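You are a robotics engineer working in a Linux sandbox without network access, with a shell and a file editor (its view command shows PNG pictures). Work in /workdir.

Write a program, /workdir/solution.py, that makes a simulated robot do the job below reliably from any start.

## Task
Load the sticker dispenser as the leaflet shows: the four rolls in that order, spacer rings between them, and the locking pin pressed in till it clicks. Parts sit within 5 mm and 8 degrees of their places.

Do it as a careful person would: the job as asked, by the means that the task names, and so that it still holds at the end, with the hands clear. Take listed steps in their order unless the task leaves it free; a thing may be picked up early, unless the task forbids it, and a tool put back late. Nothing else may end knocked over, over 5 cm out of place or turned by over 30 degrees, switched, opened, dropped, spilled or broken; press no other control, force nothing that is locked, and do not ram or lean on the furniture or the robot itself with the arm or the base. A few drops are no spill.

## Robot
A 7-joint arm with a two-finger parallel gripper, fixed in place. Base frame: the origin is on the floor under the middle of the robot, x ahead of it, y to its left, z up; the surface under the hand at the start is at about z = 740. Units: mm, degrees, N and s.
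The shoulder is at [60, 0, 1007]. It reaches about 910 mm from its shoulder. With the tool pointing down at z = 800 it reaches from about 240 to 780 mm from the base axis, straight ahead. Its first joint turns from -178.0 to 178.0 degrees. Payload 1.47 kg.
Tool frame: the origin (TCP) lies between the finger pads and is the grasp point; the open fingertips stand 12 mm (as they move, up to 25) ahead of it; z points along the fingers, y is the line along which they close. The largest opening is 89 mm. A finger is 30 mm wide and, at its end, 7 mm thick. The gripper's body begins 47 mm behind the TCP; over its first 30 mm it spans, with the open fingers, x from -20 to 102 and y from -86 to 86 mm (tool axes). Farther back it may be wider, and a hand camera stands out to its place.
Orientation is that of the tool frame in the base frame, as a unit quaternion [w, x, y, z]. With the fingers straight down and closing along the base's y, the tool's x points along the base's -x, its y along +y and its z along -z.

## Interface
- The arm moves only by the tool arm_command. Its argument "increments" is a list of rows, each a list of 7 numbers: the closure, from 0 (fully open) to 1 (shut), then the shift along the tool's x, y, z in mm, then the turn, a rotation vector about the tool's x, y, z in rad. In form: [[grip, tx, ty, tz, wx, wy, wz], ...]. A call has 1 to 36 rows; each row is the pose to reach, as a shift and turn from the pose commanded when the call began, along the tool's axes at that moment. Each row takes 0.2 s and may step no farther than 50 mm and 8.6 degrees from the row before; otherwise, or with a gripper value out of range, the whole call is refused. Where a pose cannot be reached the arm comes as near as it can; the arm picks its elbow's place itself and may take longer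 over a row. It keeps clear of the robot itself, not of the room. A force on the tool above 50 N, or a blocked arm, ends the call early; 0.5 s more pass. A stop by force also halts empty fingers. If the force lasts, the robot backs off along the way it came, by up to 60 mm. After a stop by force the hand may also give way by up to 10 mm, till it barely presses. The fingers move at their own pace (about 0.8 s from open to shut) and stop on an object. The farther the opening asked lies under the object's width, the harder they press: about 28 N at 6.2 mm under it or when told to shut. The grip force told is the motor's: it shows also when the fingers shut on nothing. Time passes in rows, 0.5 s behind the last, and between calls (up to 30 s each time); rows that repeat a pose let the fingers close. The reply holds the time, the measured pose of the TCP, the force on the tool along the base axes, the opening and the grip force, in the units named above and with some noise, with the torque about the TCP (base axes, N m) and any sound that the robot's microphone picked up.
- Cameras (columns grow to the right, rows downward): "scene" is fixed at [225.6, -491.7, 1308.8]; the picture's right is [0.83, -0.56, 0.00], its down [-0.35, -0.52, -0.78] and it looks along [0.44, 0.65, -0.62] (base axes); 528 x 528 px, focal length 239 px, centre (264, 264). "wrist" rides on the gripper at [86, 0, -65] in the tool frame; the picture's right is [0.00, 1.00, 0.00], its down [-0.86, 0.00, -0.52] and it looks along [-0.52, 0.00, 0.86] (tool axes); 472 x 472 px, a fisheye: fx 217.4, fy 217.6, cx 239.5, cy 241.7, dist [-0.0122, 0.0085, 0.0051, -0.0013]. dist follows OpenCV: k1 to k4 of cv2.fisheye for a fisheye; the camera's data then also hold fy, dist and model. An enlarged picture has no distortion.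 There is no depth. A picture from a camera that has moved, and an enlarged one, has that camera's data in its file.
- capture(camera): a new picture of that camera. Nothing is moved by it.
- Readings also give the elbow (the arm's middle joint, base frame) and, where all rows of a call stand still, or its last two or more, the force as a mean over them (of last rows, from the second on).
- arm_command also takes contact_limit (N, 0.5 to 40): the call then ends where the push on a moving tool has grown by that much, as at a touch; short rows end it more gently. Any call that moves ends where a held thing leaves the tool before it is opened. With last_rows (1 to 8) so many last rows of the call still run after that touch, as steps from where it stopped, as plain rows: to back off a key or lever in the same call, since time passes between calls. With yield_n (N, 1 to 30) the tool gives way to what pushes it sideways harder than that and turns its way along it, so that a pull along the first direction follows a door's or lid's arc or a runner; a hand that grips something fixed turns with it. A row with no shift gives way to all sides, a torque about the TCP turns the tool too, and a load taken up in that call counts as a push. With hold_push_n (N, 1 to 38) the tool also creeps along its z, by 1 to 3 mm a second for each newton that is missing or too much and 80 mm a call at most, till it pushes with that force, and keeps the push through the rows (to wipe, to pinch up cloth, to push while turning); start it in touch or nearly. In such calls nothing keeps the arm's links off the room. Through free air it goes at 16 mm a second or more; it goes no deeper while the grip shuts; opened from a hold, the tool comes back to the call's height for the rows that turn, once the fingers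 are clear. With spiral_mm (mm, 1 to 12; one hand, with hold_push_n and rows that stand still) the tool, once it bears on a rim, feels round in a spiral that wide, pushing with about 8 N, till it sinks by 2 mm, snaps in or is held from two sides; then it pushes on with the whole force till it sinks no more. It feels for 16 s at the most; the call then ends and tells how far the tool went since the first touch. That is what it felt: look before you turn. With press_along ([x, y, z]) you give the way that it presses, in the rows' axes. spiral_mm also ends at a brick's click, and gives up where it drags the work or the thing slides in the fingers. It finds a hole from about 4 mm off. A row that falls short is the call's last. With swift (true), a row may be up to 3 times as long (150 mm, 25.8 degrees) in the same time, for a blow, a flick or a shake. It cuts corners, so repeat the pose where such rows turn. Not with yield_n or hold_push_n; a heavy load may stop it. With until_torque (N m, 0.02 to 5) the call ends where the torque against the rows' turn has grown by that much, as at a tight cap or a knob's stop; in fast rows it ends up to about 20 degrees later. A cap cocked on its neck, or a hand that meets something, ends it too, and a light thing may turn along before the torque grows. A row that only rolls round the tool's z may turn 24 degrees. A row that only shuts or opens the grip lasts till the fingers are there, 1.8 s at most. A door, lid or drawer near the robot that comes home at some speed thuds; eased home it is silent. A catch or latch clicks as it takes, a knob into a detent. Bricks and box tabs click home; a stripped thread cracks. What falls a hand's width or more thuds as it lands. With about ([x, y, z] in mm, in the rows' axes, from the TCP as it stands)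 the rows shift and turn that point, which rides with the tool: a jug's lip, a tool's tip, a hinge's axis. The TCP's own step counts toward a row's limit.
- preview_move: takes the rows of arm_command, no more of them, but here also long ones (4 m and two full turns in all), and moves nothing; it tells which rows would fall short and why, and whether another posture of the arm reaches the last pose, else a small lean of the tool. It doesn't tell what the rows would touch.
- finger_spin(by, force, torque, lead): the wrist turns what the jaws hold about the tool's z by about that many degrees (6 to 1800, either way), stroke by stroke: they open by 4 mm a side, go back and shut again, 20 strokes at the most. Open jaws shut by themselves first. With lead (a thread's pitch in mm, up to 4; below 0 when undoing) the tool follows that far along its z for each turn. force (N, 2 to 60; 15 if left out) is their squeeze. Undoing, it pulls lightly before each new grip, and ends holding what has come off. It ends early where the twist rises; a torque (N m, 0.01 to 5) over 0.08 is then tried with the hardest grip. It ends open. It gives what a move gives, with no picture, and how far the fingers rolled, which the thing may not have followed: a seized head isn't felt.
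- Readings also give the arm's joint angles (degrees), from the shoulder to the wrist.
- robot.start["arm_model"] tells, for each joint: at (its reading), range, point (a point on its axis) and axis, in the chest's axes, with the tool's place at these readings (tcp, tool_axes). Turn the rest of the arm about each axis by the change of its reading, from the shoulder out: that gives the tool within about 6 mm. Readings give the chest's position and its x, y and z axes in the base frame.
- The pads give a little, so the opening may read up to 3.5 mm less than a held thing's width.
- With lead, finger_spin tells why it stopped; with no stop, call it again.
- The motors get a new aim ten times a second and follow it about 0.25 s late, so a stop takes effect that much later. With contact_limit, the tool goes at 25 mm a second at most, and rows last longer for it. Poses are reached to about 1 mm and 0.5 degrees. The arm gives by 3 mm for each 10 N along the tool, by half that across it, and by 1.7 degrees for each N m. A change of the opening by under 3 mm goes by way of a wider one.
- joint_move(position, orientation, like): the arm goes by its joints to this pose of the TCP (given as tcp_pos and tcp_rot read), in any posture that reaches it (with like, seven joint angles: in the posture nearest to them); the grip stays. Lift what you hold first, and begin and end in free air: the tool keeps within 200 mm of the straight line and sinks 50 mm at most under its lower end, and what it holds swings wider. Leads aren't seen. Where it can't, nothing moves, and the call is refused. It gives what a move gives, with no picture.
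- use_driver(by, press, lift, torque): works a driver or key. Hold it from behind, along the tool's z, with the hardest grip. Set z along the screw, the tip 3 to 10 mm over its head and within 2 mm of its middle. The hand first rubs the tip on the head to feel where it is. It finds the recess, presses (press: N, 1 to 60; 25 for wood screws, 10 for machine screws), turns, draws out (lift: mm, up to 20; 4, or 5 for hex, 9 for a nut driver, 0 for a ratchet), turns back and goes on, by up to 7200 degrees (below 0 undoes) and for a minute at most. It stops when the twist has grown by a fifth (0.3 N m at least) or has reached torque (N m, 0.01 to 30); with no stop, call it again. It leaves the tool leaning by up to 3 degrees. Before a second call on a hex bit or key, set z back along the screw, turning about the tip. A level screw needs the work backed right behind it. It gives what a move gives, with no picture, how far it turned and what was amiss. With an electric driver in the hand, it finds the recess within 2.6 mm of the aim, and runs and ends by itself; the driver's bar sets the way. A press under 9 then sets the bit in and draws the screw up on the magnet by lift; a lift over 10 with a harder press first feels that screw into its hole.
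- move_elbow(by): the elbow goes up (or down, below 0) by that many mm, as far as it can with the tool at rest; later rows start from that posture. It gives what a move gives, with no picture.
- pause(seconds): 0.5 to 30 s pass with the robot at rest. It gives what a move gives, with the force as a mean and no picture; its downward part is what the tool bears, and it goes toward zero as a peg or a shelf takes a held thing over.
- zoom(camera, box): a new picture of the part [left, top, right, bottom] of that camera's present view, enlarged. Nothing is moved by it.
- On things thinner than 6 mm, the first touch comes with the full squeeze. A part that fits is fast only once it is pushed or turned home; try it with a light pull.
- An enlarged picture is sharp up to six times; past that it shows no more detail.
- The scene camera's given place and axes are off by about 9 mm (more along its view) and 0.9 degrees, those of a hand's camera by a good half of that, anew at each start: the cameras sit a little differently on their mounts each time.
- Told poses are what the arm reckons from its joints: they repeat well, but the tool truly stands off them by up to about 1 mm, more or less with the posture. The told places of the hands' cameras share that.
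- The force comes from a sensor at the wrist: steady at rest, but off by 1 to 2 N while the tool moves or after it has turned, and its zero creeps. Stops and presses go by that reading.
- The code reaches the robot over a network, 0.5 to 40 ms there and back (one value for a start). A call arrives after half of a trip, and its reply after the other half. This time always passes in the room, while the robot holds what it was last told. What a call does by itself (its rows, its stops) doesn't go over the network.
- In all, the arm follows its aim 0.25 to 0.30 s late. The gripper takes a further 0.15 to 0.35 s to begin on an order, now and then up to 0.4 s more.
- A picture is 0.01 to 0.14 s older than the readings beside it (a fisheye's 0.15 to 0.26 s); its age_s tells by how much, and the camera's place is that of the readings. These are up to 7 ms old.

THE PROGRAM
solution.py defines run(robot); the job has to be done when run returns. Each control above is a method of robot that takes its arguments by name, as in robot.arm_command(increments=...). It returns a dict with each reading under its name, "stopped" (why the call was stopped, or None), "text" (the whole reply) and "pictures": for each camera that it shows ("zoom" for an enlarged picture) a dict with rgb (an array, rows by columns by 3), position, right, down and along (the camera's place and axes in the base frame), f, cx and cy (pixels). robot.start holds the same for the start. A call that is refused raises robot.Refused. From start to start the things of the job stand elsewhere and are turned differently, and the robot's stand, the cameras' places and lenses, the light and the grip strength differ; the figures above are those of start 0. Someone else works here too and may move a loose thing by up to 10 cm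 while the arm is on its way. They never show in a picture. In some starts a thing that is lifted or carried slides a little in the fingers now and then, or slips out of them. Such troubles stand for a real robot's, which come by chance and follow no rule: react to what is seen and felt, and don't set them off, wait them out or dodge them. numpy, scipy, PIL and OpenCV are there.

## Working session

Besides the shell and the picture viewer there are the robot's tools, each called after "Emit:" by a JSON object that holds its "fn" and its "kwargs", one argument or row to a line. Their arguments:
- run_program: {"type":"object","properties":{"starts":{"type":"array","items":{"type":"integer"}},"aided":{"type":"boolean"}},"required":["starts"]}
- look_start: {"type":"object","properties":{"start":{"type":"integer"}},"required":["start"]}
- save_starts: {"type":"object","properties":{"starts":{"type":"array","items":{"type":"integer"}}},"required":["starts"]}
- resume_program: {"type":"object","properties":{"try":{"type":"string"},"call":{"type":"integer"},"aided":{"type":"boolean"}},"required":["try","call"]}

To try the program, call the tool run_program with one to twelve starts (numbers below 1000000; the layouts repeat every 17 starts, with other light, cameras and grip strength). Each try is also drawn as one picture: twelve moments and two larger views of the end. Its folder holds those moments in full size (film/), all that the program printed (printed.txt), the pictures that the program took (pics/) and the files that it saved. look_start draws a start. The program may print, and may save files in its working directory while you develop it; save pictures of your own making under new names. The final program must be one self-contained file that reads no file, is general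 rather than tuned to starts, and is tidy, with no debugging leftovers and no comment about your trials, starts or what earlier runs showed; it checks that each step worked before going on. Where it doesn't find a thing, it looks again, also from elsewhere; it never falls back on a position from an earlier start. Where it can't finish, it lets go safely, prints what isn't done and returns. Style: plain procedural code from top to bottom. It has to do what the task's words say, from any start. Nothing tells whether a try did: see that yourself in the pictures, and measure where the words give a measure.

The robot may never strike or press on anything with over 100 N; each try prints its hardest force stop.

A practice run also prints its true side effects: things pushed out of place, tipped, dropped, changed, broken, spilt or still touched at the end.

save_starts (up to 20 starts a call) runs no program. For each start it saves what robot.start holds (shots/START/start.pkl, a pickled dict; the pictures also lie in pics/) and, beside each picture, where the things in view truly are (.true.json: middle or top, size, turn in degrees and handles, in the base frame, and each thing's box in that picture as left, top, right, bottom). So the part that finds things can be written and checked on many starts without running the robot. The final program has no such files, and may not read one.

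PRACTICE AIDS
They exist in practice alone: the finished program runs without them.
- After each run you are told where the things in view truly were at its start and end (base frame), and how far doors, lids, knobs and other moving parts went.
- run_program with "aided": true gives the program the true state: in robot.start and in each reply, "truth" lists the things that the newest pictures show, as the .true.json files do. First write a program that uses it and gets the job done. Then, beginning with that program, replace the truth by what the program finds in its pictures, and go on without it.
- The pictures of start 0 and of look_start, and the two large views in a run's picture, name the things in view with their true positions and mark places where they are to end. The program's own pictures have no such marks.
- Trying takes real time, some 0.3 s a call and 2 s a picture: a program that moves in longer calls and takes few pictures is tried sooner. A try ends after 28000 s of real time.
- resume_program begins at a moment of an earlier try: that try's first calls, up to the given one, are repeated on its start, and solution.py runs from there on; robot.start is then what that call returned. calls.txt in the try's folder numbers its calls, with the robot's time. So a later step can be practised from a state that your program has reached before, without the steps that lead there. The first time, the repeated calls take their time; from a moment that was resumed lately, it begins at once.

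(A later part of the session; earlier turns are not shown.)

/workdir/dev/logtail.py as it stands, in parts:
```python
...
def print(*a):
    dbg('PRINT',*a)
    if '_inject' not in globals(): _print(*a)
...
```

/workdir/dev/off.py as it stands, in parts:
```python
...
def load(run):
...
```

```bash
cd /workdir && sed -n 1180,1500p solution.py
```

```text
def look_at_pin(place, span):
    """Look closely round a place from three sides; give the pin's pose if it is there."""
    for _ in range(2):
        views = []
        for spin in (-110, 0, 110)[::1 if polar(arm["aim"])[3] < 0 else -1]:
            look_at(place, spin)
            views.append(close_up(place, span + 35))
        if "cradle" in world["places"]:
            cradle, others = world["places"]["cradle"], solids_of(*others_than("cradle", "pin"))
            share, fit = slide_cradle("cradle", cradle, 30, views, others)
            world["places"]["cradle"] = fit if share > 0.2 else cradle
        share, pose = fit_pin(place, span, views, solids_of(*others_than("pin")))
        if share > 0.4 and np.linalg.norm((pose[:3, 3] - place)[:2]) < 35:
            return pose
        if share < 0.25:
            return None
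        place, span = pose[:3, 3], 30
    return None


def find_pin():
    """Look where the pin was last seen, and failing that at the black spots on the table and on the dispenser's plate."""
    last = world["places"].pop("pin", None)
    pose = None if last is None else look_at_pin(last[:3, 3], 40)
    for attempt in range(3):
        if pose is not None:
            world["places"]["pin"] = pose
            return
        views = survey(attempt)
        place_cradles(views)
        spots = [(place + 30 * Z, 45) for place in search_pin(views)]
        plate = [(apply(world["places"]["dispenser"], (x, 0, 20)), 80) for x in (70, -50)]
        for place, span in spots[:1] + plate[:1] + spots[1:] + plate[1:]:
            pose = look_at_pin(place, span)
            if pose is not None:
                break
    if pose is None:
        raise Lost("the pin is not to be found")
    world["places"]["pin"] = pose


# ---------------------------------------------------------------- gripping and putting down
# A seat is the pose of a part in the tool frame.

def seat_at(angle, x, z, shift=0.0, askew=0.0):
    """The part's axis runs at the angle from the tool's x toward its z, and passes (x, z) at shift from its middle.

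    askew turns the axis out of the pads' plane; at 90 the pads close on a disc's faces.
    """
    rotation = turn(-Y * angle) @ turn(Z * askew) @ turn(X * (180 if abs(wrap(angle)) < 90 else 0))
    return frame(rotation, (x, 0, z)) @ frame(place=-shift * X)


def is_square(seat):
    return abs(seat[1, 0]) < 0.15


def width_of(name, seat):
    """How wide the part is where it comes between the pads."""
    x, y, z = apply(seat, shape_of(name)["points"]).T
    return 2 * abs(y[(abs(x) < 16) & (z < 26)]).max()


def working_seats(name):
    """Seats from which a part can go straight to the rod, each with its cost.

    A disc's leading face stands clear of the fingers, so that it can be pushed up to its neighbour.
    """
    if name != "pin":
        return [(depth + 0.7 * abs(pitch) + 9 * (side == 0), seat_at(side + pitch, 0, depth, 16.5 - shape_of(name)["half"]))
                for side, pitch, depth in product((0, 180), (0, 6, -6, 12, 18, 24, 30), (2, 6, 10))]
    upright = [(depth + pitch, seat_at(90 + pitch, 0, depth)) for pitch in (0, 10, 20, 30) for depth in (8, 13)]
    points = (0, 12), (-4, 15), (0, 19), (-7, 18), (-7, 20), (-3, 21), (6, 20), (-10, 15)
    return upright + [(30 + z - x / 2 + 1.2 * abs(angle - 42), seat_at(angle, x, z))
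                      for angle in (42, 32, 52, 20, 0) for x, z in points]


def other_seats(name):
    """Seats that serve to fetch a part from where it lies awkwardly, each with its cost."""
    if name != "pin":
        across = [(z - x / 2, seat_at(angle, x, z)) for angle in range(-215, 145, 15)
                  for x, z in ((0, 4), (0, 11), (-6, 10), (-10, 10), (-11, 13), (-11, 17), (0, 17))]
        return across + [(z / 2 + abs(x) + abs(off), seat_at(0, x, z, askew=side + off))
                         for side, off, x, z in product((90, -90), (0, 25, -25), (0, 10, -10), (20, 32))]
    holds = [(0, 0, 0), (4, -9, 0), (18, 28, 0), (22, 38, 0), (40, 45, 0), (45, 52, 0)]
    holds += [(50 + abs(askew) / 2, 0, askew) for askew in (25, -25, 45, -45)]  # last: the pin may swing square in these
    return [(cost + z, seat_at(angle, x, z, shift, askew)) for cost, shift, askew in holds
            for angle in (0, 20, -20, 35, -35, 180, 200, 160, 215, 145) for x, z in ((0, 15), (0, 19), (0, 21), (-6, 20))]


def poses_along(start, shifts):
    way = [shifted(start, shift) for shift in shifts + [shifts[-1] + 60 * Z]]
    return (pose for a, b in zip([start] + way, way) for pose in line(a, b, 10))


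def plan_exits(name, obstacles):
    """The ways, as shifts, that take a part into the open: straight up, or else first out from under something.

    Those with room to spare come first.
    """
    shape, pose, exits = shape_of(name), world["places"][name], []

    def is_free(shifts, things, least):
        return all(room_for(shape, at, things) > least for at in poses_along(pose, shifts) if distance(at, pose) > 5)

    for least in 1.5, min(0, room_for(shape, pose, obstacles)) - 0.7:
        if is_free([55 * Z], others_than(name, "cradle", "tray"), max(least, 2 * least)):
            return exits + [[55 * Z]]
        found = []
        for rise, direction in product((30, 3), map(heading, range(0, 360, 30))):
            detours = ([rise * Z, rise * Z + length * direction, 55 * Z + length * direction] for length in (20, 45, 75, 110))
            found += islice((shifts for shifts in detours if is_free(shifts, obstacles, least)), 1)
        exits += sorted(found, key=lambda shifts: np.linalg.norm(shifts[-1]) - 2 * shifts[0][2])
    return exits


def plan_approach(grasp, openings, obstacles, spare):
    """The first opening at which the hand can come to a grasp, and whether it comes along its fingers; or None."""
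    for opening, backward in product(openings, (True, False)):
        if all(clearance(at, opening, obstacles) > least and reachable(at, spare)
               for at, least in zip(way_out(grasp, backward), (1.2, 1.5, 3, 6, 10))):
            return {"opening": opening, "backward": backward}
    return None


def plan_grip(name, seats, serves, obstacles, exits, spare):
    """The plainest free grip on a part whose seat serves for what comes next, or None; best with play round the fingers."""
    shape, pose = shape_of(name), world["places"][name]
    ends = [pose] + ([pose @ frame(turn(Z * 180))] if kind_of(name) == "ring" else [])
    rolled = [end @ frame(turn(X * roll)) for end in ends for roll in range(0, 360, 6)]
    outward, choices, served, tight = unit((pose[:3, 3] - SHOULDER) * [1, 1, 0]), [], {}, None
    for (k, (cost, seat)), part in product(enumerate(seats), rolled):
        grasp = part @ inverse(seat)
        lean, skew = np.degrees([np.arccos(np.clip(-grasp[2, 2], -1, 1)), abs(grasp[2, 1])])
        if lean < 62 and skew < 20:
            choices.append((cost + lean / 2 + skew - grasp[:3, 0] @ outward, k, part, grasp))
    standing = name != "pin" and abs(pose[2, 0]) < 0.2
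    floor = pose[2, 3] - shape["radius"] + 6.2 if standing else world["table"] + 1.2
    widths = [width_of(name, seat) for _, seat in seats]
    for cost, k, part, grasp in sorted(choices, key=lambda choice: choice[0]):
        if tight and cost > tight["cost"] + 15:
            break
        seat, width = seats[k][1], widths[k]
        if (served.get(k) is False or (hand_shape(round(width))["points"] @ grasp[2, :3]).min() + grasp[2, 3] < floor
                or any(apart(grasp, failed) < 20 for failed in world["failed grips"])
                or clearance(grasp, width, obstacles) < 1.2 or clearance(grasp, min(width, 2 * shape["radius"]), obstacles) < -2):
            continue
        approach = plan_approach(grasp, (width + 17,) if tight else (width + 17, width + 7), obstacles, spare)
        if approach and k not in served:
            served[k] = serves(seat) is not None
        for shifts in exits if approach and served[k] else ():
            if not shifts or all(clearance(at, width, obstacles) > 0.5 and reachable(at, 0) for at in poses_along(grasp, shifts)):
                tight = approach | {"part": part, "seat": seat, "exit": shifts, "cost": cost}
                if approach["opening"] > width + 10:
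                    return tight
                break
    return tight


def choose_grip(name, plan_use):
    """A grip that leads straight to the rod, else one to put the part down better, else any."""
    for obstacles in others_than(name), others_than(name, "cradle", "tray"):
        exits = plan_exits(name, obstacles)
        if not exits:
            continue

        def best(seats, serves, spare):
            return plan_grip(name, seats, serves, obstacles, exits, spare)

        grip = (best(working_seats(name), lambda seat: plan_use(seat, 14), 14)
                or best(working_seats(name), lambda seat: plan_use(seat, 3), 2))
        if grip:
            return grip
        grip = best(other_seats(name), lambda seat: True, 0)
        if grip:
            return best(other_seats(name), lambda seat: plan_laying(name, seat, (0,)), 2) or grip
    world["failed grips"].clear()
    raise Trouble(f"there is no way to grip the part '{name}'")


def realigned(pose, fit):
    """The fitted pose with the first pose's turn about the part's own axis."""
    return frame(turn_onto(pose[:3, 0], fit[:3, 0]) @ pose[:3, :3], fit[:3, 3])


def glance_at(name, pose):
    """The part's pose, put right along the line on which the fingers close; None if it is no longer about there."""
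    shape, others, across = shape_of(name), solids_of(*others_than(name)), arm["tool"][:3, 1] * [1, 1, 0]
    view = close_up(apply(pose, shape["points"].mean(0)), 48)
    guesses = [pose, sweep(shape, [pose], [8 * X, 8 * Y], 2, [view], others)[0][1]]
    share, fit = best_fit(shape, guesses, [view], (3, 2, 1.5, 1), (4, 4, 0.6, 1, 1, 3), others, enough=0.4)
    shift = (fit - pose)[:3, 3]
    sideways = across * (shift @ across)
    return shifted(pose, sideways) if share > 0.36 and np.linalg.norm(shift - sideways) < 7.5 else None


def give_up_grip(name, grip, why):
    """Leave the part where it is, and remember not to try the same grip again."""
    arm["held"] = None
    world["places"][name] = grip["part"]
    world["failed grips"].append(grip["part"] @ inverse(grip["seat"]))
    set_opening(grip["opening"])
    raise Trouble(f"{why} the part '{name}'")


def close_on(name, grip):
    """Bring the fingers round a part, looking again on the way, and close them."""
    pose, hand, width = grip["part"], inverse(grip["seat"]), width_of(name, grip["seat"])
    way = way_out(pose @ hand, grip["backward"])
    travel(way[-1])
    set_opening(grip["opening"])
    move(way[-2], 30)
    pose = glance_at(name, pose)
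    if pose is None:
        give_up_grip(name, grip, "the last look does not show")
    way = way_out(pose @ hand, grip["backward"])
    move(between(way[0], way[-2], 0.9))
    arm["way out"] = way[-2]
    if not feel(way[0], 4) and distance(arm["tool"], way[0]) > 3:
        give_up_grip(name, grip, "something is in the fingers' way to")
    set_opening(0)
    if arm["opening"] > width + 1.2:  # the fingertips may have caught what the part rests on
        set_opening(grip["opening"])
        move(between(arm["aim"], way[-2], 0.07))
        set_opening(0)
    arm["least opening"] = width - 4.5 if is_square(grip["seat"]) else 2
    if not arm["least opening"] < arm["opening"] <= width + 1.2:
        give_up_grip(name, grip, "the fingers did not close well on")
    arm["held"] = name, grip["seat"]
    arm["sliding axes"] = turn_onto(Z, -arm["tool"][2, :3] * [1, 0, 1])
    del world["places"][name]


def pick_up(name, plan_use):
    grip = choose_grip(name, plan_use)
    close_on(name, grip)
    grasp = arm["aim"]
    if not all(feel(shifted(grasp, shift), 3.5) for shift in grip["exit"]):
        feel(grasp, 3.5)
        give_up_grip(name, grip, "something holds back")
    del arm["way out"]


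def check_held(others=()):
    """See how the part sits in the fingers now.

    It is likeliest to sit as gripped or to have slid down; a turn between the pads has to fit clearly better.
    """
    name, axes = arm["held"][0], arm["tool"][:3, :3] @ arm["sliding axes"]
    shape, pose = shape_of(name), arm["tool"] @ arm["held"][1]
    view, best, seen = close_up(apply(pose, shape["points"].mean(0)), 48), 0.4, None
    for swing, span, firmness in (0, 0, 6), (24, 13, 1), (90, 22, 1):
        turned = [frame(turn(axes[:, 1] * angle) @ pose[:3, :3], pose[:3, 3]) for angle in range(-swing, swing + 1, 6)]
        rough = sweep(shape, turned, [(span + 0.1) * axes[:, 0], max(span, 13) * axes[:, 2]], 2, [view], others, 4)
        share, fit = best_fit(shape, [pose] + [guess for _, guess in rough], [view], (3, 2, 1.5, 1, 1),
                              (3 / firmness, 1, 3, 0.7, 4 / firmness, 0.7), others, axes)
        if share > best + 0.05:
            best, seen = share, fit
        if swing and seen is not None:
            arm["held"] = name, inverse(arm["tool"]) @ realigned(pose, seen)
            return True
    return False


def let_go():
    """Open the fingers by enough, and draw them back."""
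    arm["held"] = None
    set_opening(arm["opening"] + 17)
    follow(way_out(arm["aim"])[3:])
    set_opening(FULL_OPENING)


def bare_spot():
    """A place on the table with room round it, at a handy distance and not far from the hand."""
    radius = np.linalg.norm((GRID - SHOULDER)[..., :2], axis=-1)
    errand = np.linalg.norm((GRID - arm["aim"][:3, 3])[..., :2], axis=-1)
    merit = np.minimum(world["room"], 140) - 0.06 * errand - np.maximum(abs(radius - 480) - 90, 0)
    return GRID[np.unravel_index(merit.argmax(), merit.shape)] + Z * world["table"]


def plan_laying(name, seat, tilts):
    """The tool's pose that rests the part on bare table with its axis at one of the tilts, or None."""
    shape, spot, width = shape_of(name), bare_spot(), width_of(name, seat)
    for tilt, angle in product(tilts, (90, -90, 60, -60, 30, -30, 120, -120, 0, 150, -150, 180)):
        part = frame(turn(Z * (bearing(spot - SHOULDER) + angle)) @ turn(Y * tilt), spot)
        tool = shifted(part, Z * (shape["half"] if tilt else shape["radius"])) @ inverse(seat)
        way = way_out(tool) + [lifted(tool)]
        if (tool[2, 2] < -0.45 and clearance(tool, width, others_than(name)) > 1
                and all(reachable(pose, 10) and clearance(pose, width + 17, others_than(name)) > 1 for pose in way[1:])):
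            return tool
    return None


def lay_down():
    """Put the held part down on bare table, if possible so that it is easy to grip anew."""
    name, seat = arm["held"]
    tool = plan_laying(name, seat, (0,) if name == "pin" else (0, 90, -90))
    if tool is None:
        spot = bare_spot()
        tool = frame(turn(Z * bearing(spot - SHOULDER)) @ turn(X * 180), spot + 20 * Z)
    travel(lifted(tool, CARRY_HEIGHT))
    move(shifted(tool, 45 * Z))
    feel(shifted(tool, -3 * Z), 3, 2.5)
    world["places"][name] = arm["tool"] @ seat
    let_go()


def recover():
    """Rise clear of the work, and open the fingers if they are empty."""
    if not arm["held"] and arm["grip"] == 1:
        set_opening(arm["opening"] + 25)
    if arm["aim"][2, 3] < world["table"] + TRAVEL_HEIGHT - 5:
        back = arm.pop("way out", None)
        if back is not None and distance(back, arm["aim"]) < 65:
            send(line(arm["aim"], back, 15))
        send(line(arm["aim"], lifted(arm["aim"]), 15))
    if not arm["held"] and arm["grip"] > 0:
        set_opening(FULL_OPENING)


# ---------------------------------------------------------------- rolls and rings onto the rod
```

```bash
cd /workdir && sed -n 1500,1780p solution.py
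```

```text
# ---------------------------------------------------------------- rolls and rings onto the rod

def entry_of(name):
    return ROD_TIP + shape_of(name)["half"] + 12


def rod_pose(seat, x, roll):
    """The tool's pose with a disc at x on the rod."""
    return on_rod(x) @ frame(turn(X * roll)) @ inverse(seat)


def plan_threading(name, x, seat, spare):
    """The least roll about the rod at which the hand can push the disc to x, or nearly, and how far; or None."""
    opening = 2 * shape_of(name)["radius"] + 17
    leaflet = {"leaflet": world["places"]["leaflet"]}
    work = {key: world["places"][key] for key in ("dispenser", *world["loaded"])}
    for roll in (0, 8, -8, 16, -16, 24, -24, 32, -32) if is_square(seat) else ():
        start, stop = rod_pose(seat, entry_of(name), roll), None
        if start[2, 2] > -0.7 or not reachable(shifted(start, 50 * Z), spare):
            continue
        for at in [*np.arange(entry_of(name), x + 12, -10), *np.arange(x + 12, x - 1, -1.5)]:
            way = way_out(rod_pose(seat, at, roll))
            if (clearance(way[0], opening, work) < 1.5 or not all(
                    reachable(pose, spare) and clearance(pose, opening, leaflet) > 8 + spare / 2 for pose in way[::2])):
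                break
            stop = at
        if stop is not None and stop <= x + 12:
            return roll, stop
    return None


def thread_disc(name, x):
    """Carry the held disc to the rod's tip, line it up by sight and push it on; tell whether its seat allowed that."""
    entry = entry_of(name)
    for _ in range(3):
        threading = plan_threading(name, x, arm["held"][1], 0)
        if threading is None:
            return False
        travel(shifted(rod_pose(arm["held"][1], entry, threading[0]), 52 * Z))
        above = close_up(apply(on_rod(25), -40 * Z), 125)
        if check_dispenser([above]):
            break
        find_dispenser()
    threading = check_held() and plan_threading(name, x, arm["held"][1], 0)
    if not threading:
        return False
    roll, stop = threading
    world["at the rod"] = name
    move(shifted(rod_pose(arm["held"][1], entry, roll), 45 * Z))
    if not feel(rod_pose(arm["held"][1], entry, roll), 8):
        raise Trouble("the way to the rod's tip is blocked")
    if not (check_held(solids_of("dispenser")) and check_dispenser([above, close_up(on_rod(30)[:3, 3], 90)])):
        raise Trouble(f"the part '{name}' is not lined up with the rod")
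    start, end = (rod_pose(arm["held"][1], at, roll) for at in (entry, stop - 1))
    move(start)
    if stop - 1 + ease_in(end, -on_rod(0)[:3, 0], 8) > ROD_TIP - shape_of(name)["half"] - 7:
        feel(start, 8, tries=3)
        raise Trouble(f"the part '{name}' does not go on the rod")
    let_go()
    return True


def place_on_rod(name, x, view):
    """Where on the rod, from x out, the picture shows the disc; None if it does not."""
    shape, others = shape_of(name), solids_of(*others_than(name))
    pose = shifted(on_rod((x + ROD_TIP) / 2), -1.3 * Z)
    guesses = [shifted(on_rod(x), -1.3 * Z), sweep(shape, [pose], [((ROD_TIP - x) / 2 + 4) * pose[:3, 0]], 2, [view], others)[0][1]]
    share, fit = best_fit(shape, guesses, [view], (3, 2, 1.5, 1), (3, 1, 0.3, 0, 1.5, 1.5), others, pose[:3, :3], 0.4)
    score = rate(shape, fit, np.zeros((1, 3)), [view], 2, others)[0]
    place = (inverse(on_rod(0)) @ fit)[:3, 3]
    return place[0] if share > 0.55 and score > 0.38 and place[0] > x - 5 and np.linalg.norm(place[1:]) < 5 else None


def view_rod(x, turned):
    """A picture of the rod round x, from its tip's side or turned from there, that shows the dispenser in its place."""
    for _ in range(3):
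        middle, side = on_rod(x)[:3, 3], bearing(on_rod(0)[:, 0]) + turned
        look_from(middle + 170 * Z + 110 * heading(side), np.clip(wrap(side - bearing(middle - SHOULDER)), -120, 120))
        view = close_up(middle, 125)
        if check_dispenser([view]):
            return view
        find_dispenser()
    raise Trouble("the rod cannot be seen")


def look_at_rod(name, x):
    """The disc's place on the rod, or None if it is not seen there from any side."""
    places = (place_on_rod(name, x, view_rod((x + ROD_TIP) / 2, turned)) for turned in (0, 50, -50))
    return next((place for place in places if place is not None), None)


def push_home(name, at, x):
    """Grip a disc that hangs short of its place on the rod, and slide it there."""
    world["places"][name] = shifted(on_rod(at), -1.3 * Z)
    grip = plan_grip(name, working_seats(name), lambda seat: plan_threading(name, x, seat, 0), others_than(name), [[]], 0)
    if grip is None:
        raise Trouble(f"the part '{name}' cannot be gripped on the rod")
    close_on(name, grip)
    ease_in(shifted(arm["aim"], (x - 1 - at) * on_rod(0)[:3, 0]), -on_rod(0)[:3, 0], 4)
    let_go()


def regroup(name, mishaps):
    """Get ready for another try; after every second mishap, start afresh with the part and the dispenser."""
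    recover()
    if world["dispenser in doubt"] or mishaps and mishaps % 2 == 0:
        if arm["held"]:
            lay_down()
        else:
            world["places"].pop(name, None)
        view_rod(0, 0)


def load_disc(name, x, order):
    """A disc may stay a little short of its place where the next one will push it on."""
    slack = 2.5 if name == order[-1] else 14
    for mishaps in range(14):
        try:
            regroup(name, mishaps)
            for _ in range(4):
                if not arm["held"] and world["at the rod"] == name:
                    at = look_at_rod(name, x)
                    if at is not None and at < x + slack:
                        world["loaded"][name] = x
                        return set_dispenser(world["places"]["dispenser"])
                    if at is not None:
                        slack += 0.6
                        push_home(name, at, x)
                        continue
                    world["at the rod"] = None
                if not arm["held"]:
                    find_disc(name, order)
                    pick_up(name, lambda seat, spare: plan_threading(name, x, seat, spare))
                if not thread_disc(name, x):
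                    lay_down()
        except Trouble as trouble:
            print("Trying again:", trouble)
    raise Lost(f"the part '{name}' is not on the rod")


def places_on_rod(order):
    widths = np.array([12.0 if kind_of(name) == "ring" else 25.0 for name in order])
    return dict(zip(order, ROD_ROOT + np.cumsum(widths) - widths / 2))


# ---------------------------------------------------------------- the pin

def pin_in_hole(depth, spin=0):
    """The pin's pose with its tip that deep in the rod's hole."""
    return on_rod(ROD_HOLE) @ frame(turn(Z * spin) @ turn(Y * 90), Z * (ROD_RADIUS + PIN_TIP - depth))


def plan_pinning(seat, spare):
    """The turn about the hole at which the hand can start the pin in it, the camera best toward the rod's tip; or None."""
    def camera_side(spin):
        return abs(bearing((inverse(on_rod(ROD_HOLE)) @ pin_in_hole(0, spin) @ inverse(seat) @ world["mount"])[:3, 3]))

    if not is_square(seat) or apply(inverse(seat), hand_corners(18)[0])[:, 0].min() > HEAD_HALF - 6:
        return None
    for spin in sorted(range(0, 360, 12), key=camera_side):
        way = way_out(pin_in_hole(PIN_START, spin) @ inverse(seat))
        way.append(shifted(way[0], (PIN_START + 45) * Z))
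        if all(reachable(pose, spare) and clearance(pose, 36, others_than("pin")) > 3 + spare / 4 for pose in way):
            return spin
    return None


def start_pin():
    """Carry the held pin over the hole, line it up by sight and ease it in; tell whether its seat allowed that."""
    for _ in range(3):
        spin = plan_pinning(arm["held"][1], 0)
        if spin is None:
            return False
        travel(pin_in_hole(-45, spin) @ inverse(arm["held"][1]))
        above = close_up(apply(on_rod(40), -30 * Z), 110)
        if check_dispenser([above]):
            break
        find_dispenser()
    spin = plan_pinning(arm["held"][1], 0) if check_held() else None
    if spin is None:
        return False
    world["at the rod"] = "pin"
    move(pin_in_hole(-22, spin) @ inverse(arm["held"][1]))
    if not feel(pin_in_hole(-8, spin) @ inverse(arm["held"][1]), 5, 2.5):
        raise Trouble("the way to the hole is blocked")
    if not (check_held() and check_dispenser([above, close_up(pin_in_hole(PIN_TIP)[:3, 3], 45)])):
        raise Trouble("the pin is not lined up with the hole")
    sight = unit((camera_of(arm) - pin_in_hole(0))[:3, 3] * [1, 1, 0])
    for toward, beside in (0, 0), (1.6, 0), (-1.6, 0), (3.2, 0), (-3.2, 0), (0, 1.6), (0, -1.6):
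        hand = inverse(arm["held"][1])
        start, end = (shifted(pin_in_hole(depth, spin) @ hand, toward * sight + beside * np.cross(Z, sight))
                      for depth in (-4, PIN_START))
        move(start, 5)
        left = ease_in(end, -Z, 4)
        if left < 5:
            let_go()
            return True
        move(shifted(arm["aim"], (PIN_START + 4 - left) * Z), 5)
    raise Trouble("the pin does not go into its hole")


def pressing_pose(depth):
    """The tool's pose with the shut fingertips on the head of the pin at that depth."""
    top = apply(pin_in_hole(depth), -HEAD_HALF * X)
    azimuth, toward_tip = bearing(top - SHOULDER), bearing(on_rod(0)[:, 0])
    for lean, turned in product((0, 8, 16, 24), (60, -60, 90, -90, 30, -30, 0, 120, -120)):
        rotation = from_polar(azimuth, 0, 0, wrap(toward_tip + turned - azimuth), 0, -lean, 0)[:3, :3]
        tips = box((-12, 12), (-7, 7), (tip_reach(0),)) @ rotation.T
        pose = frame(rotation, top - tips[tips[:, 2] < tips[:, 2].min() + 1].mean(0))
        if all(reachable(at, 8) and clearance(at, 0, others_than("pin")) > 6 for at in (shifted(pose, h * Z) for h in (-8, 50))):
            return pose
    raise Trouble("the pin's head is out of reach")


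def press_pin():
    """Press on the pin's head with the shut fingertips till it clicks; tell whether it was there to be pressed home."""
    view_rod(ROD_HOLE, 0)
    home, arm["clicked"] = pressing_pose(PIN_HOME), False
    travel(shifted(home, 55 * Z))
    set_opening(0)
    for force in 14, 22, 32:
        move(shifted(home, 28 * Z))
        feel(shifted(home, -min(0.7 * force, 16) * Z), force, 1.5, 1)
        short = (arm["tool"] - home)[2, 3]
        if arm["clicked"] or short < -3 or short < 1.5 and force > 20:
            move(shifted(home, 55 * Z))
            return arm["clicked"] or short >= -3
    raise Trouble("the pin did not click home")


def load_pin():
    for mishaps in range(14):
        try:
            regroup("pin", mishaps)
            for _ in range(4):
                if not arm["held"] and world["at the rod"] == "pin":
                    if press_pin():
                        return
                    world["at the rod"] = None
                    raise Trouble("the pin is not in its hole")
                if not arm["held"]:
                    find_pin()
                    pick_up("pin", plan_pinning)
                if not start_pin():
                    lay_down()
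        except Trouble as trouble:
            print("Trying again:", trouble)
    raise Lost("the pin is not home")


# ---------------------------------------------------------------- the job

def stand_down():
    """Put down what is still held, and leave the hand well clear."""
    for _ in range(3):
        try:
            recover()
            if arm["held"]:
                lay_down()
            return move(lifted(arm["aim"], TRAVEL_HEIGHT + 70))
        except (Trouble, arm["robot"].Refused) as trouble:
            print("While clearing the hand:", trouble)


def run(robot):
    begin(robot)
    missing = ["the rolls", "the spacer rings", "pin"]
    try:
        unfold(survey_pose(-80 if polar(arm["aim"])[0] < -20 else 40))
        order = get_bearings()
        missing = order + ["pin"]
        for name, x in places_on_rod(order).items():
            load_disc(name, x, order)
            missing.remove(name)
        load_pin()
        print("Done:", ", ".join(order), "and the pin are in place.")
    except (Lost, Trouble, robot.Refused) as trouble:
        print(f"Not done: {trouble}. Still to be put on: {', '.join(missing)}.")
    stand_down()
```

```bash
cd /workdir && python - <<'E'
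import cv2,glob,numpy as np
fs=sorted(glob.glob('runs/040_start178/pics/*_zoom.png'))
print([f[-12:-9] for f in fs][-24:])
sel=fs[-5:]+[f for f in fs if int(f[-12:-9])<266][-4:]
ims=[cv2.putText(cv2.resize(cv2.imread(f),(520,520)),f[-12:-9],(5,25),0,0.8,(0,255,255),2) for f in sel]
cv2.imwrite('/tmp/m.png',np.vstack([np.hstack(ims[i:i+3]) for i in (0,3,6)]))
E
cat dev/b.py | head -60
```

```text
['211', '216', '222', '223', '226', '227', '235', '237', '239', '244', '250', '251', '254', '255', '264', '280', '282', '284', '288', '295', '296', '299', '300', '307']
import re,time
exec(open('/workdir/dev/off.py').read())
for f in sorted(glob.glob('/workdir/src/p*.py')): exec(compile(re.sub(r'(?m)^(\s*)#D ',r'\1',open(f).read()),f,'exec'))
def setup(run,n,V=None):
    V=V or load2(run); e=[e for e in world['log'] if e['n']==n][0]; world['mount']=e['mount']; world['places']=dict(e['places']); world['loaded']={}; world['failed grips']=[]
    arm['aim']=tool_of([x for x in world['log'] if x['n']<=n and 'tcp_pos' in x][-1]); arm['held']=e['held']; return V
def survey_map(V): map_table([v for v in V['all'] if v['e']['stack'][1]=='survey'][:5])
```

View /tmp/m.png

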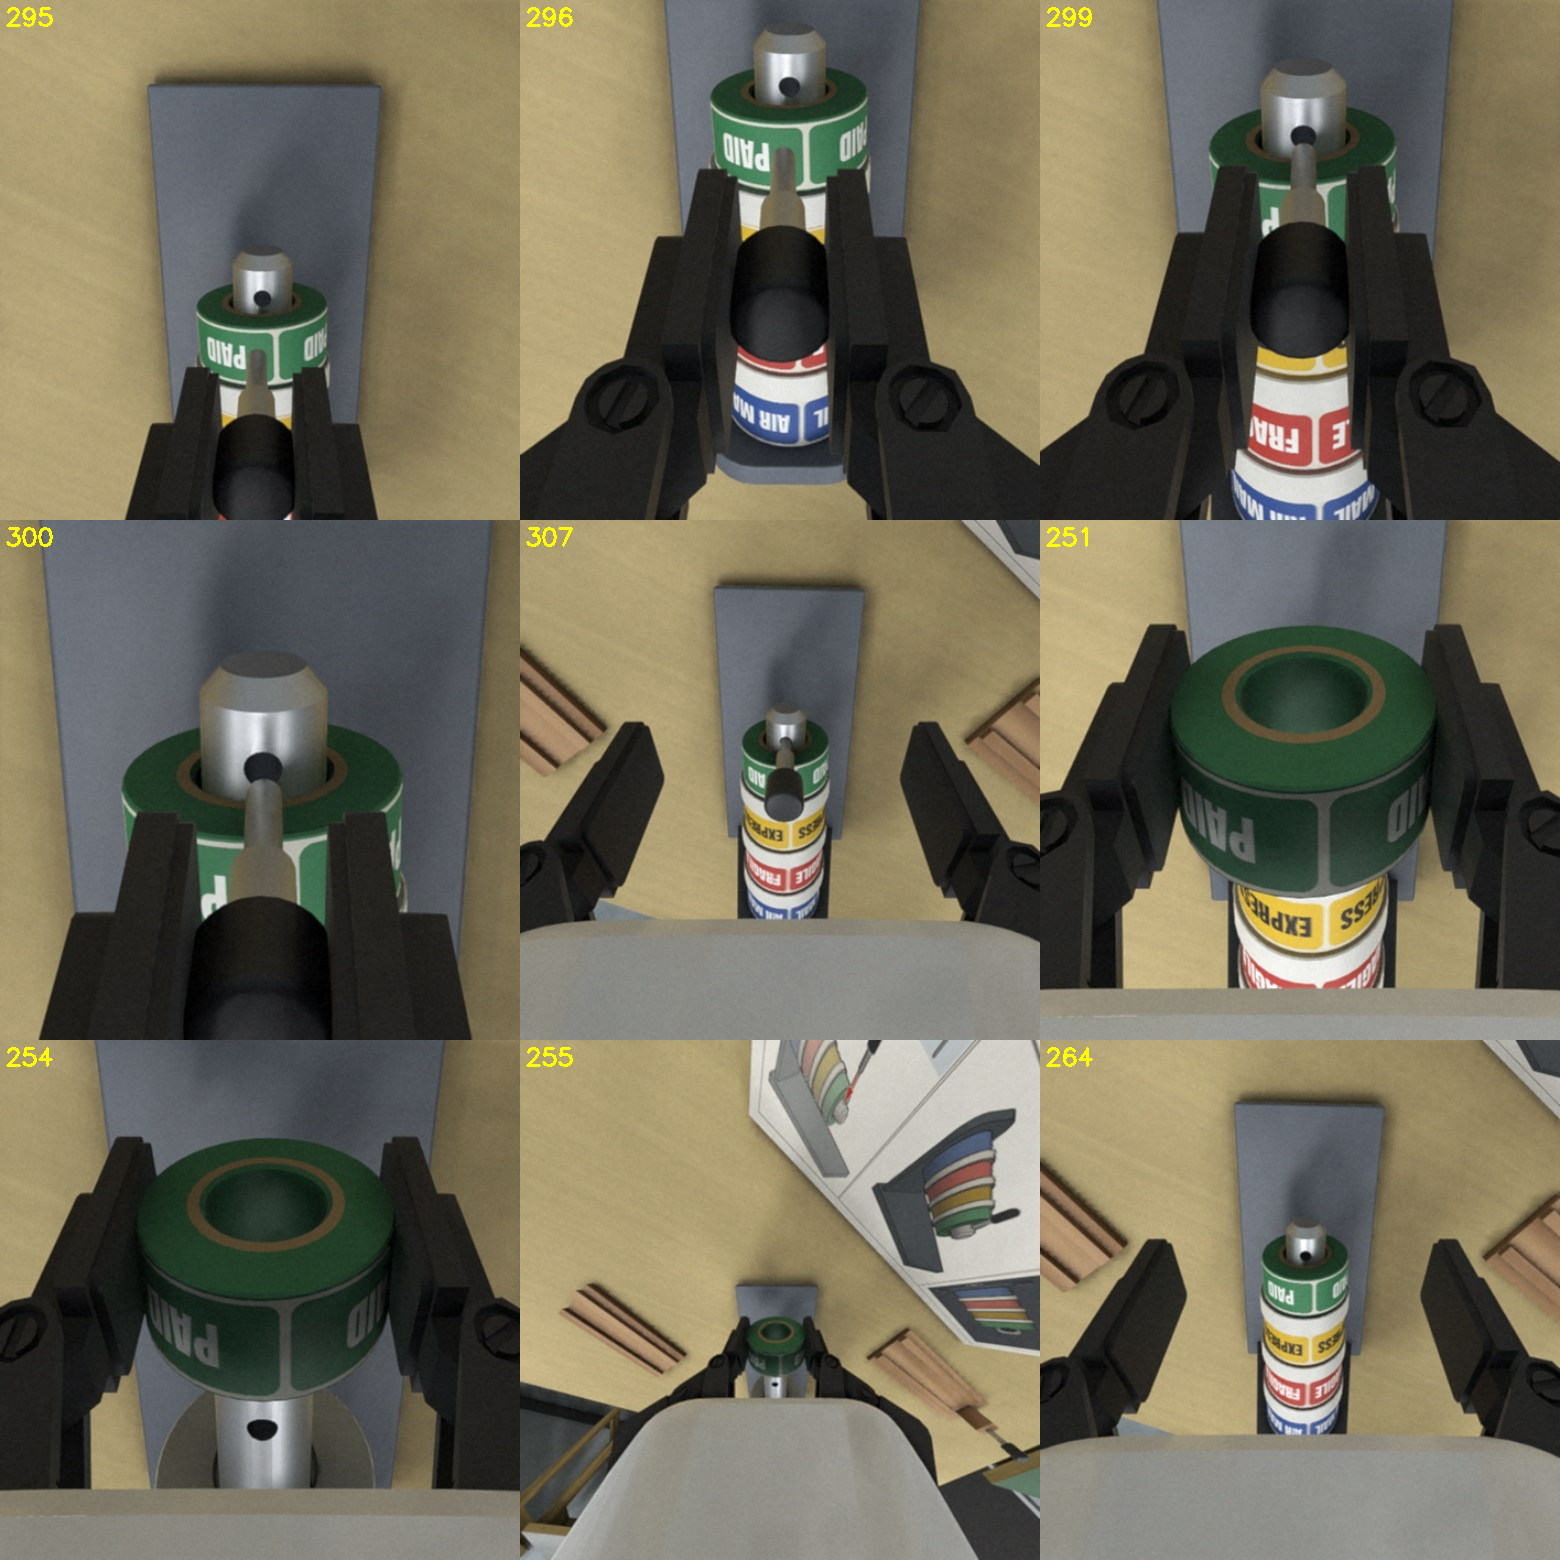

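```bash
cd /workdir && cat runs/040_start178/pics/264_zoom.json | head -c 600; echo; python - <<'E'
import json,cv2,numpy as np
exec(open('solution.py').read())
D='runs/040_start178/pics/'
def pic(n):
    p=json.load(open(D+n+'.json')); p['rgb']=cv2.imread(D+n+'.png')[...,::-1].copy(); return p
p0=pic('000_wrist'); print({k:v for k,v in p0.items() if k!='rgb'})
gapmm=np.hypot(699-665,214-197)-24
print('room between yellow and green %.1f mm; a ring turned 9 deg needs %.1f'%(gapmm,11.9*np.cos(np.radians(9))+54*np.sin(np.radians(9))))
out=[]
for n in '264_zoom','307_zoom':
    im=cv2.imread(D+n+'.png'); h=im.shape[0]; c=im[int(.33*h):int(.78*h),int(.29*h):int(.74*h)]
    out.append(cv2.resize(c,(700,700),interpolation=cv2.INTER_CUBIC))
cv2.imwrite('/tmp/m.png',np.hstack(out))
E
```

```text
{"position": [807.5, 270.1, 981.5], "right": [0.4716, -0.8818, 0.0008], "down": [-0.8334, -0.4454, 0.3274], "along": [-0.2883, -0.1551, -0.9449], "f": 289.4, "cx": 247.6, "cy": 124.1, "age_s": 0.234}
{'position': [305.0, -15.1, 1129.2], 'right': [0.0007, 1.0, -0.0001], 'down': [0.8562, -0.0006, 0.5166], 'along': [0.5166, -0.0004, -0.8562], 'f': 217.4, 'cx': 239.5, 'cy': 241.7, 'fy': 217.6, 'dist': [-0.0122, 0.0085, 0.0051, -0.0013], 'model': 'fisheye', 'age_s': 0.239}
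room between yellow and green 14.0 mm; a ring turned 9 deg needs 20.2
```

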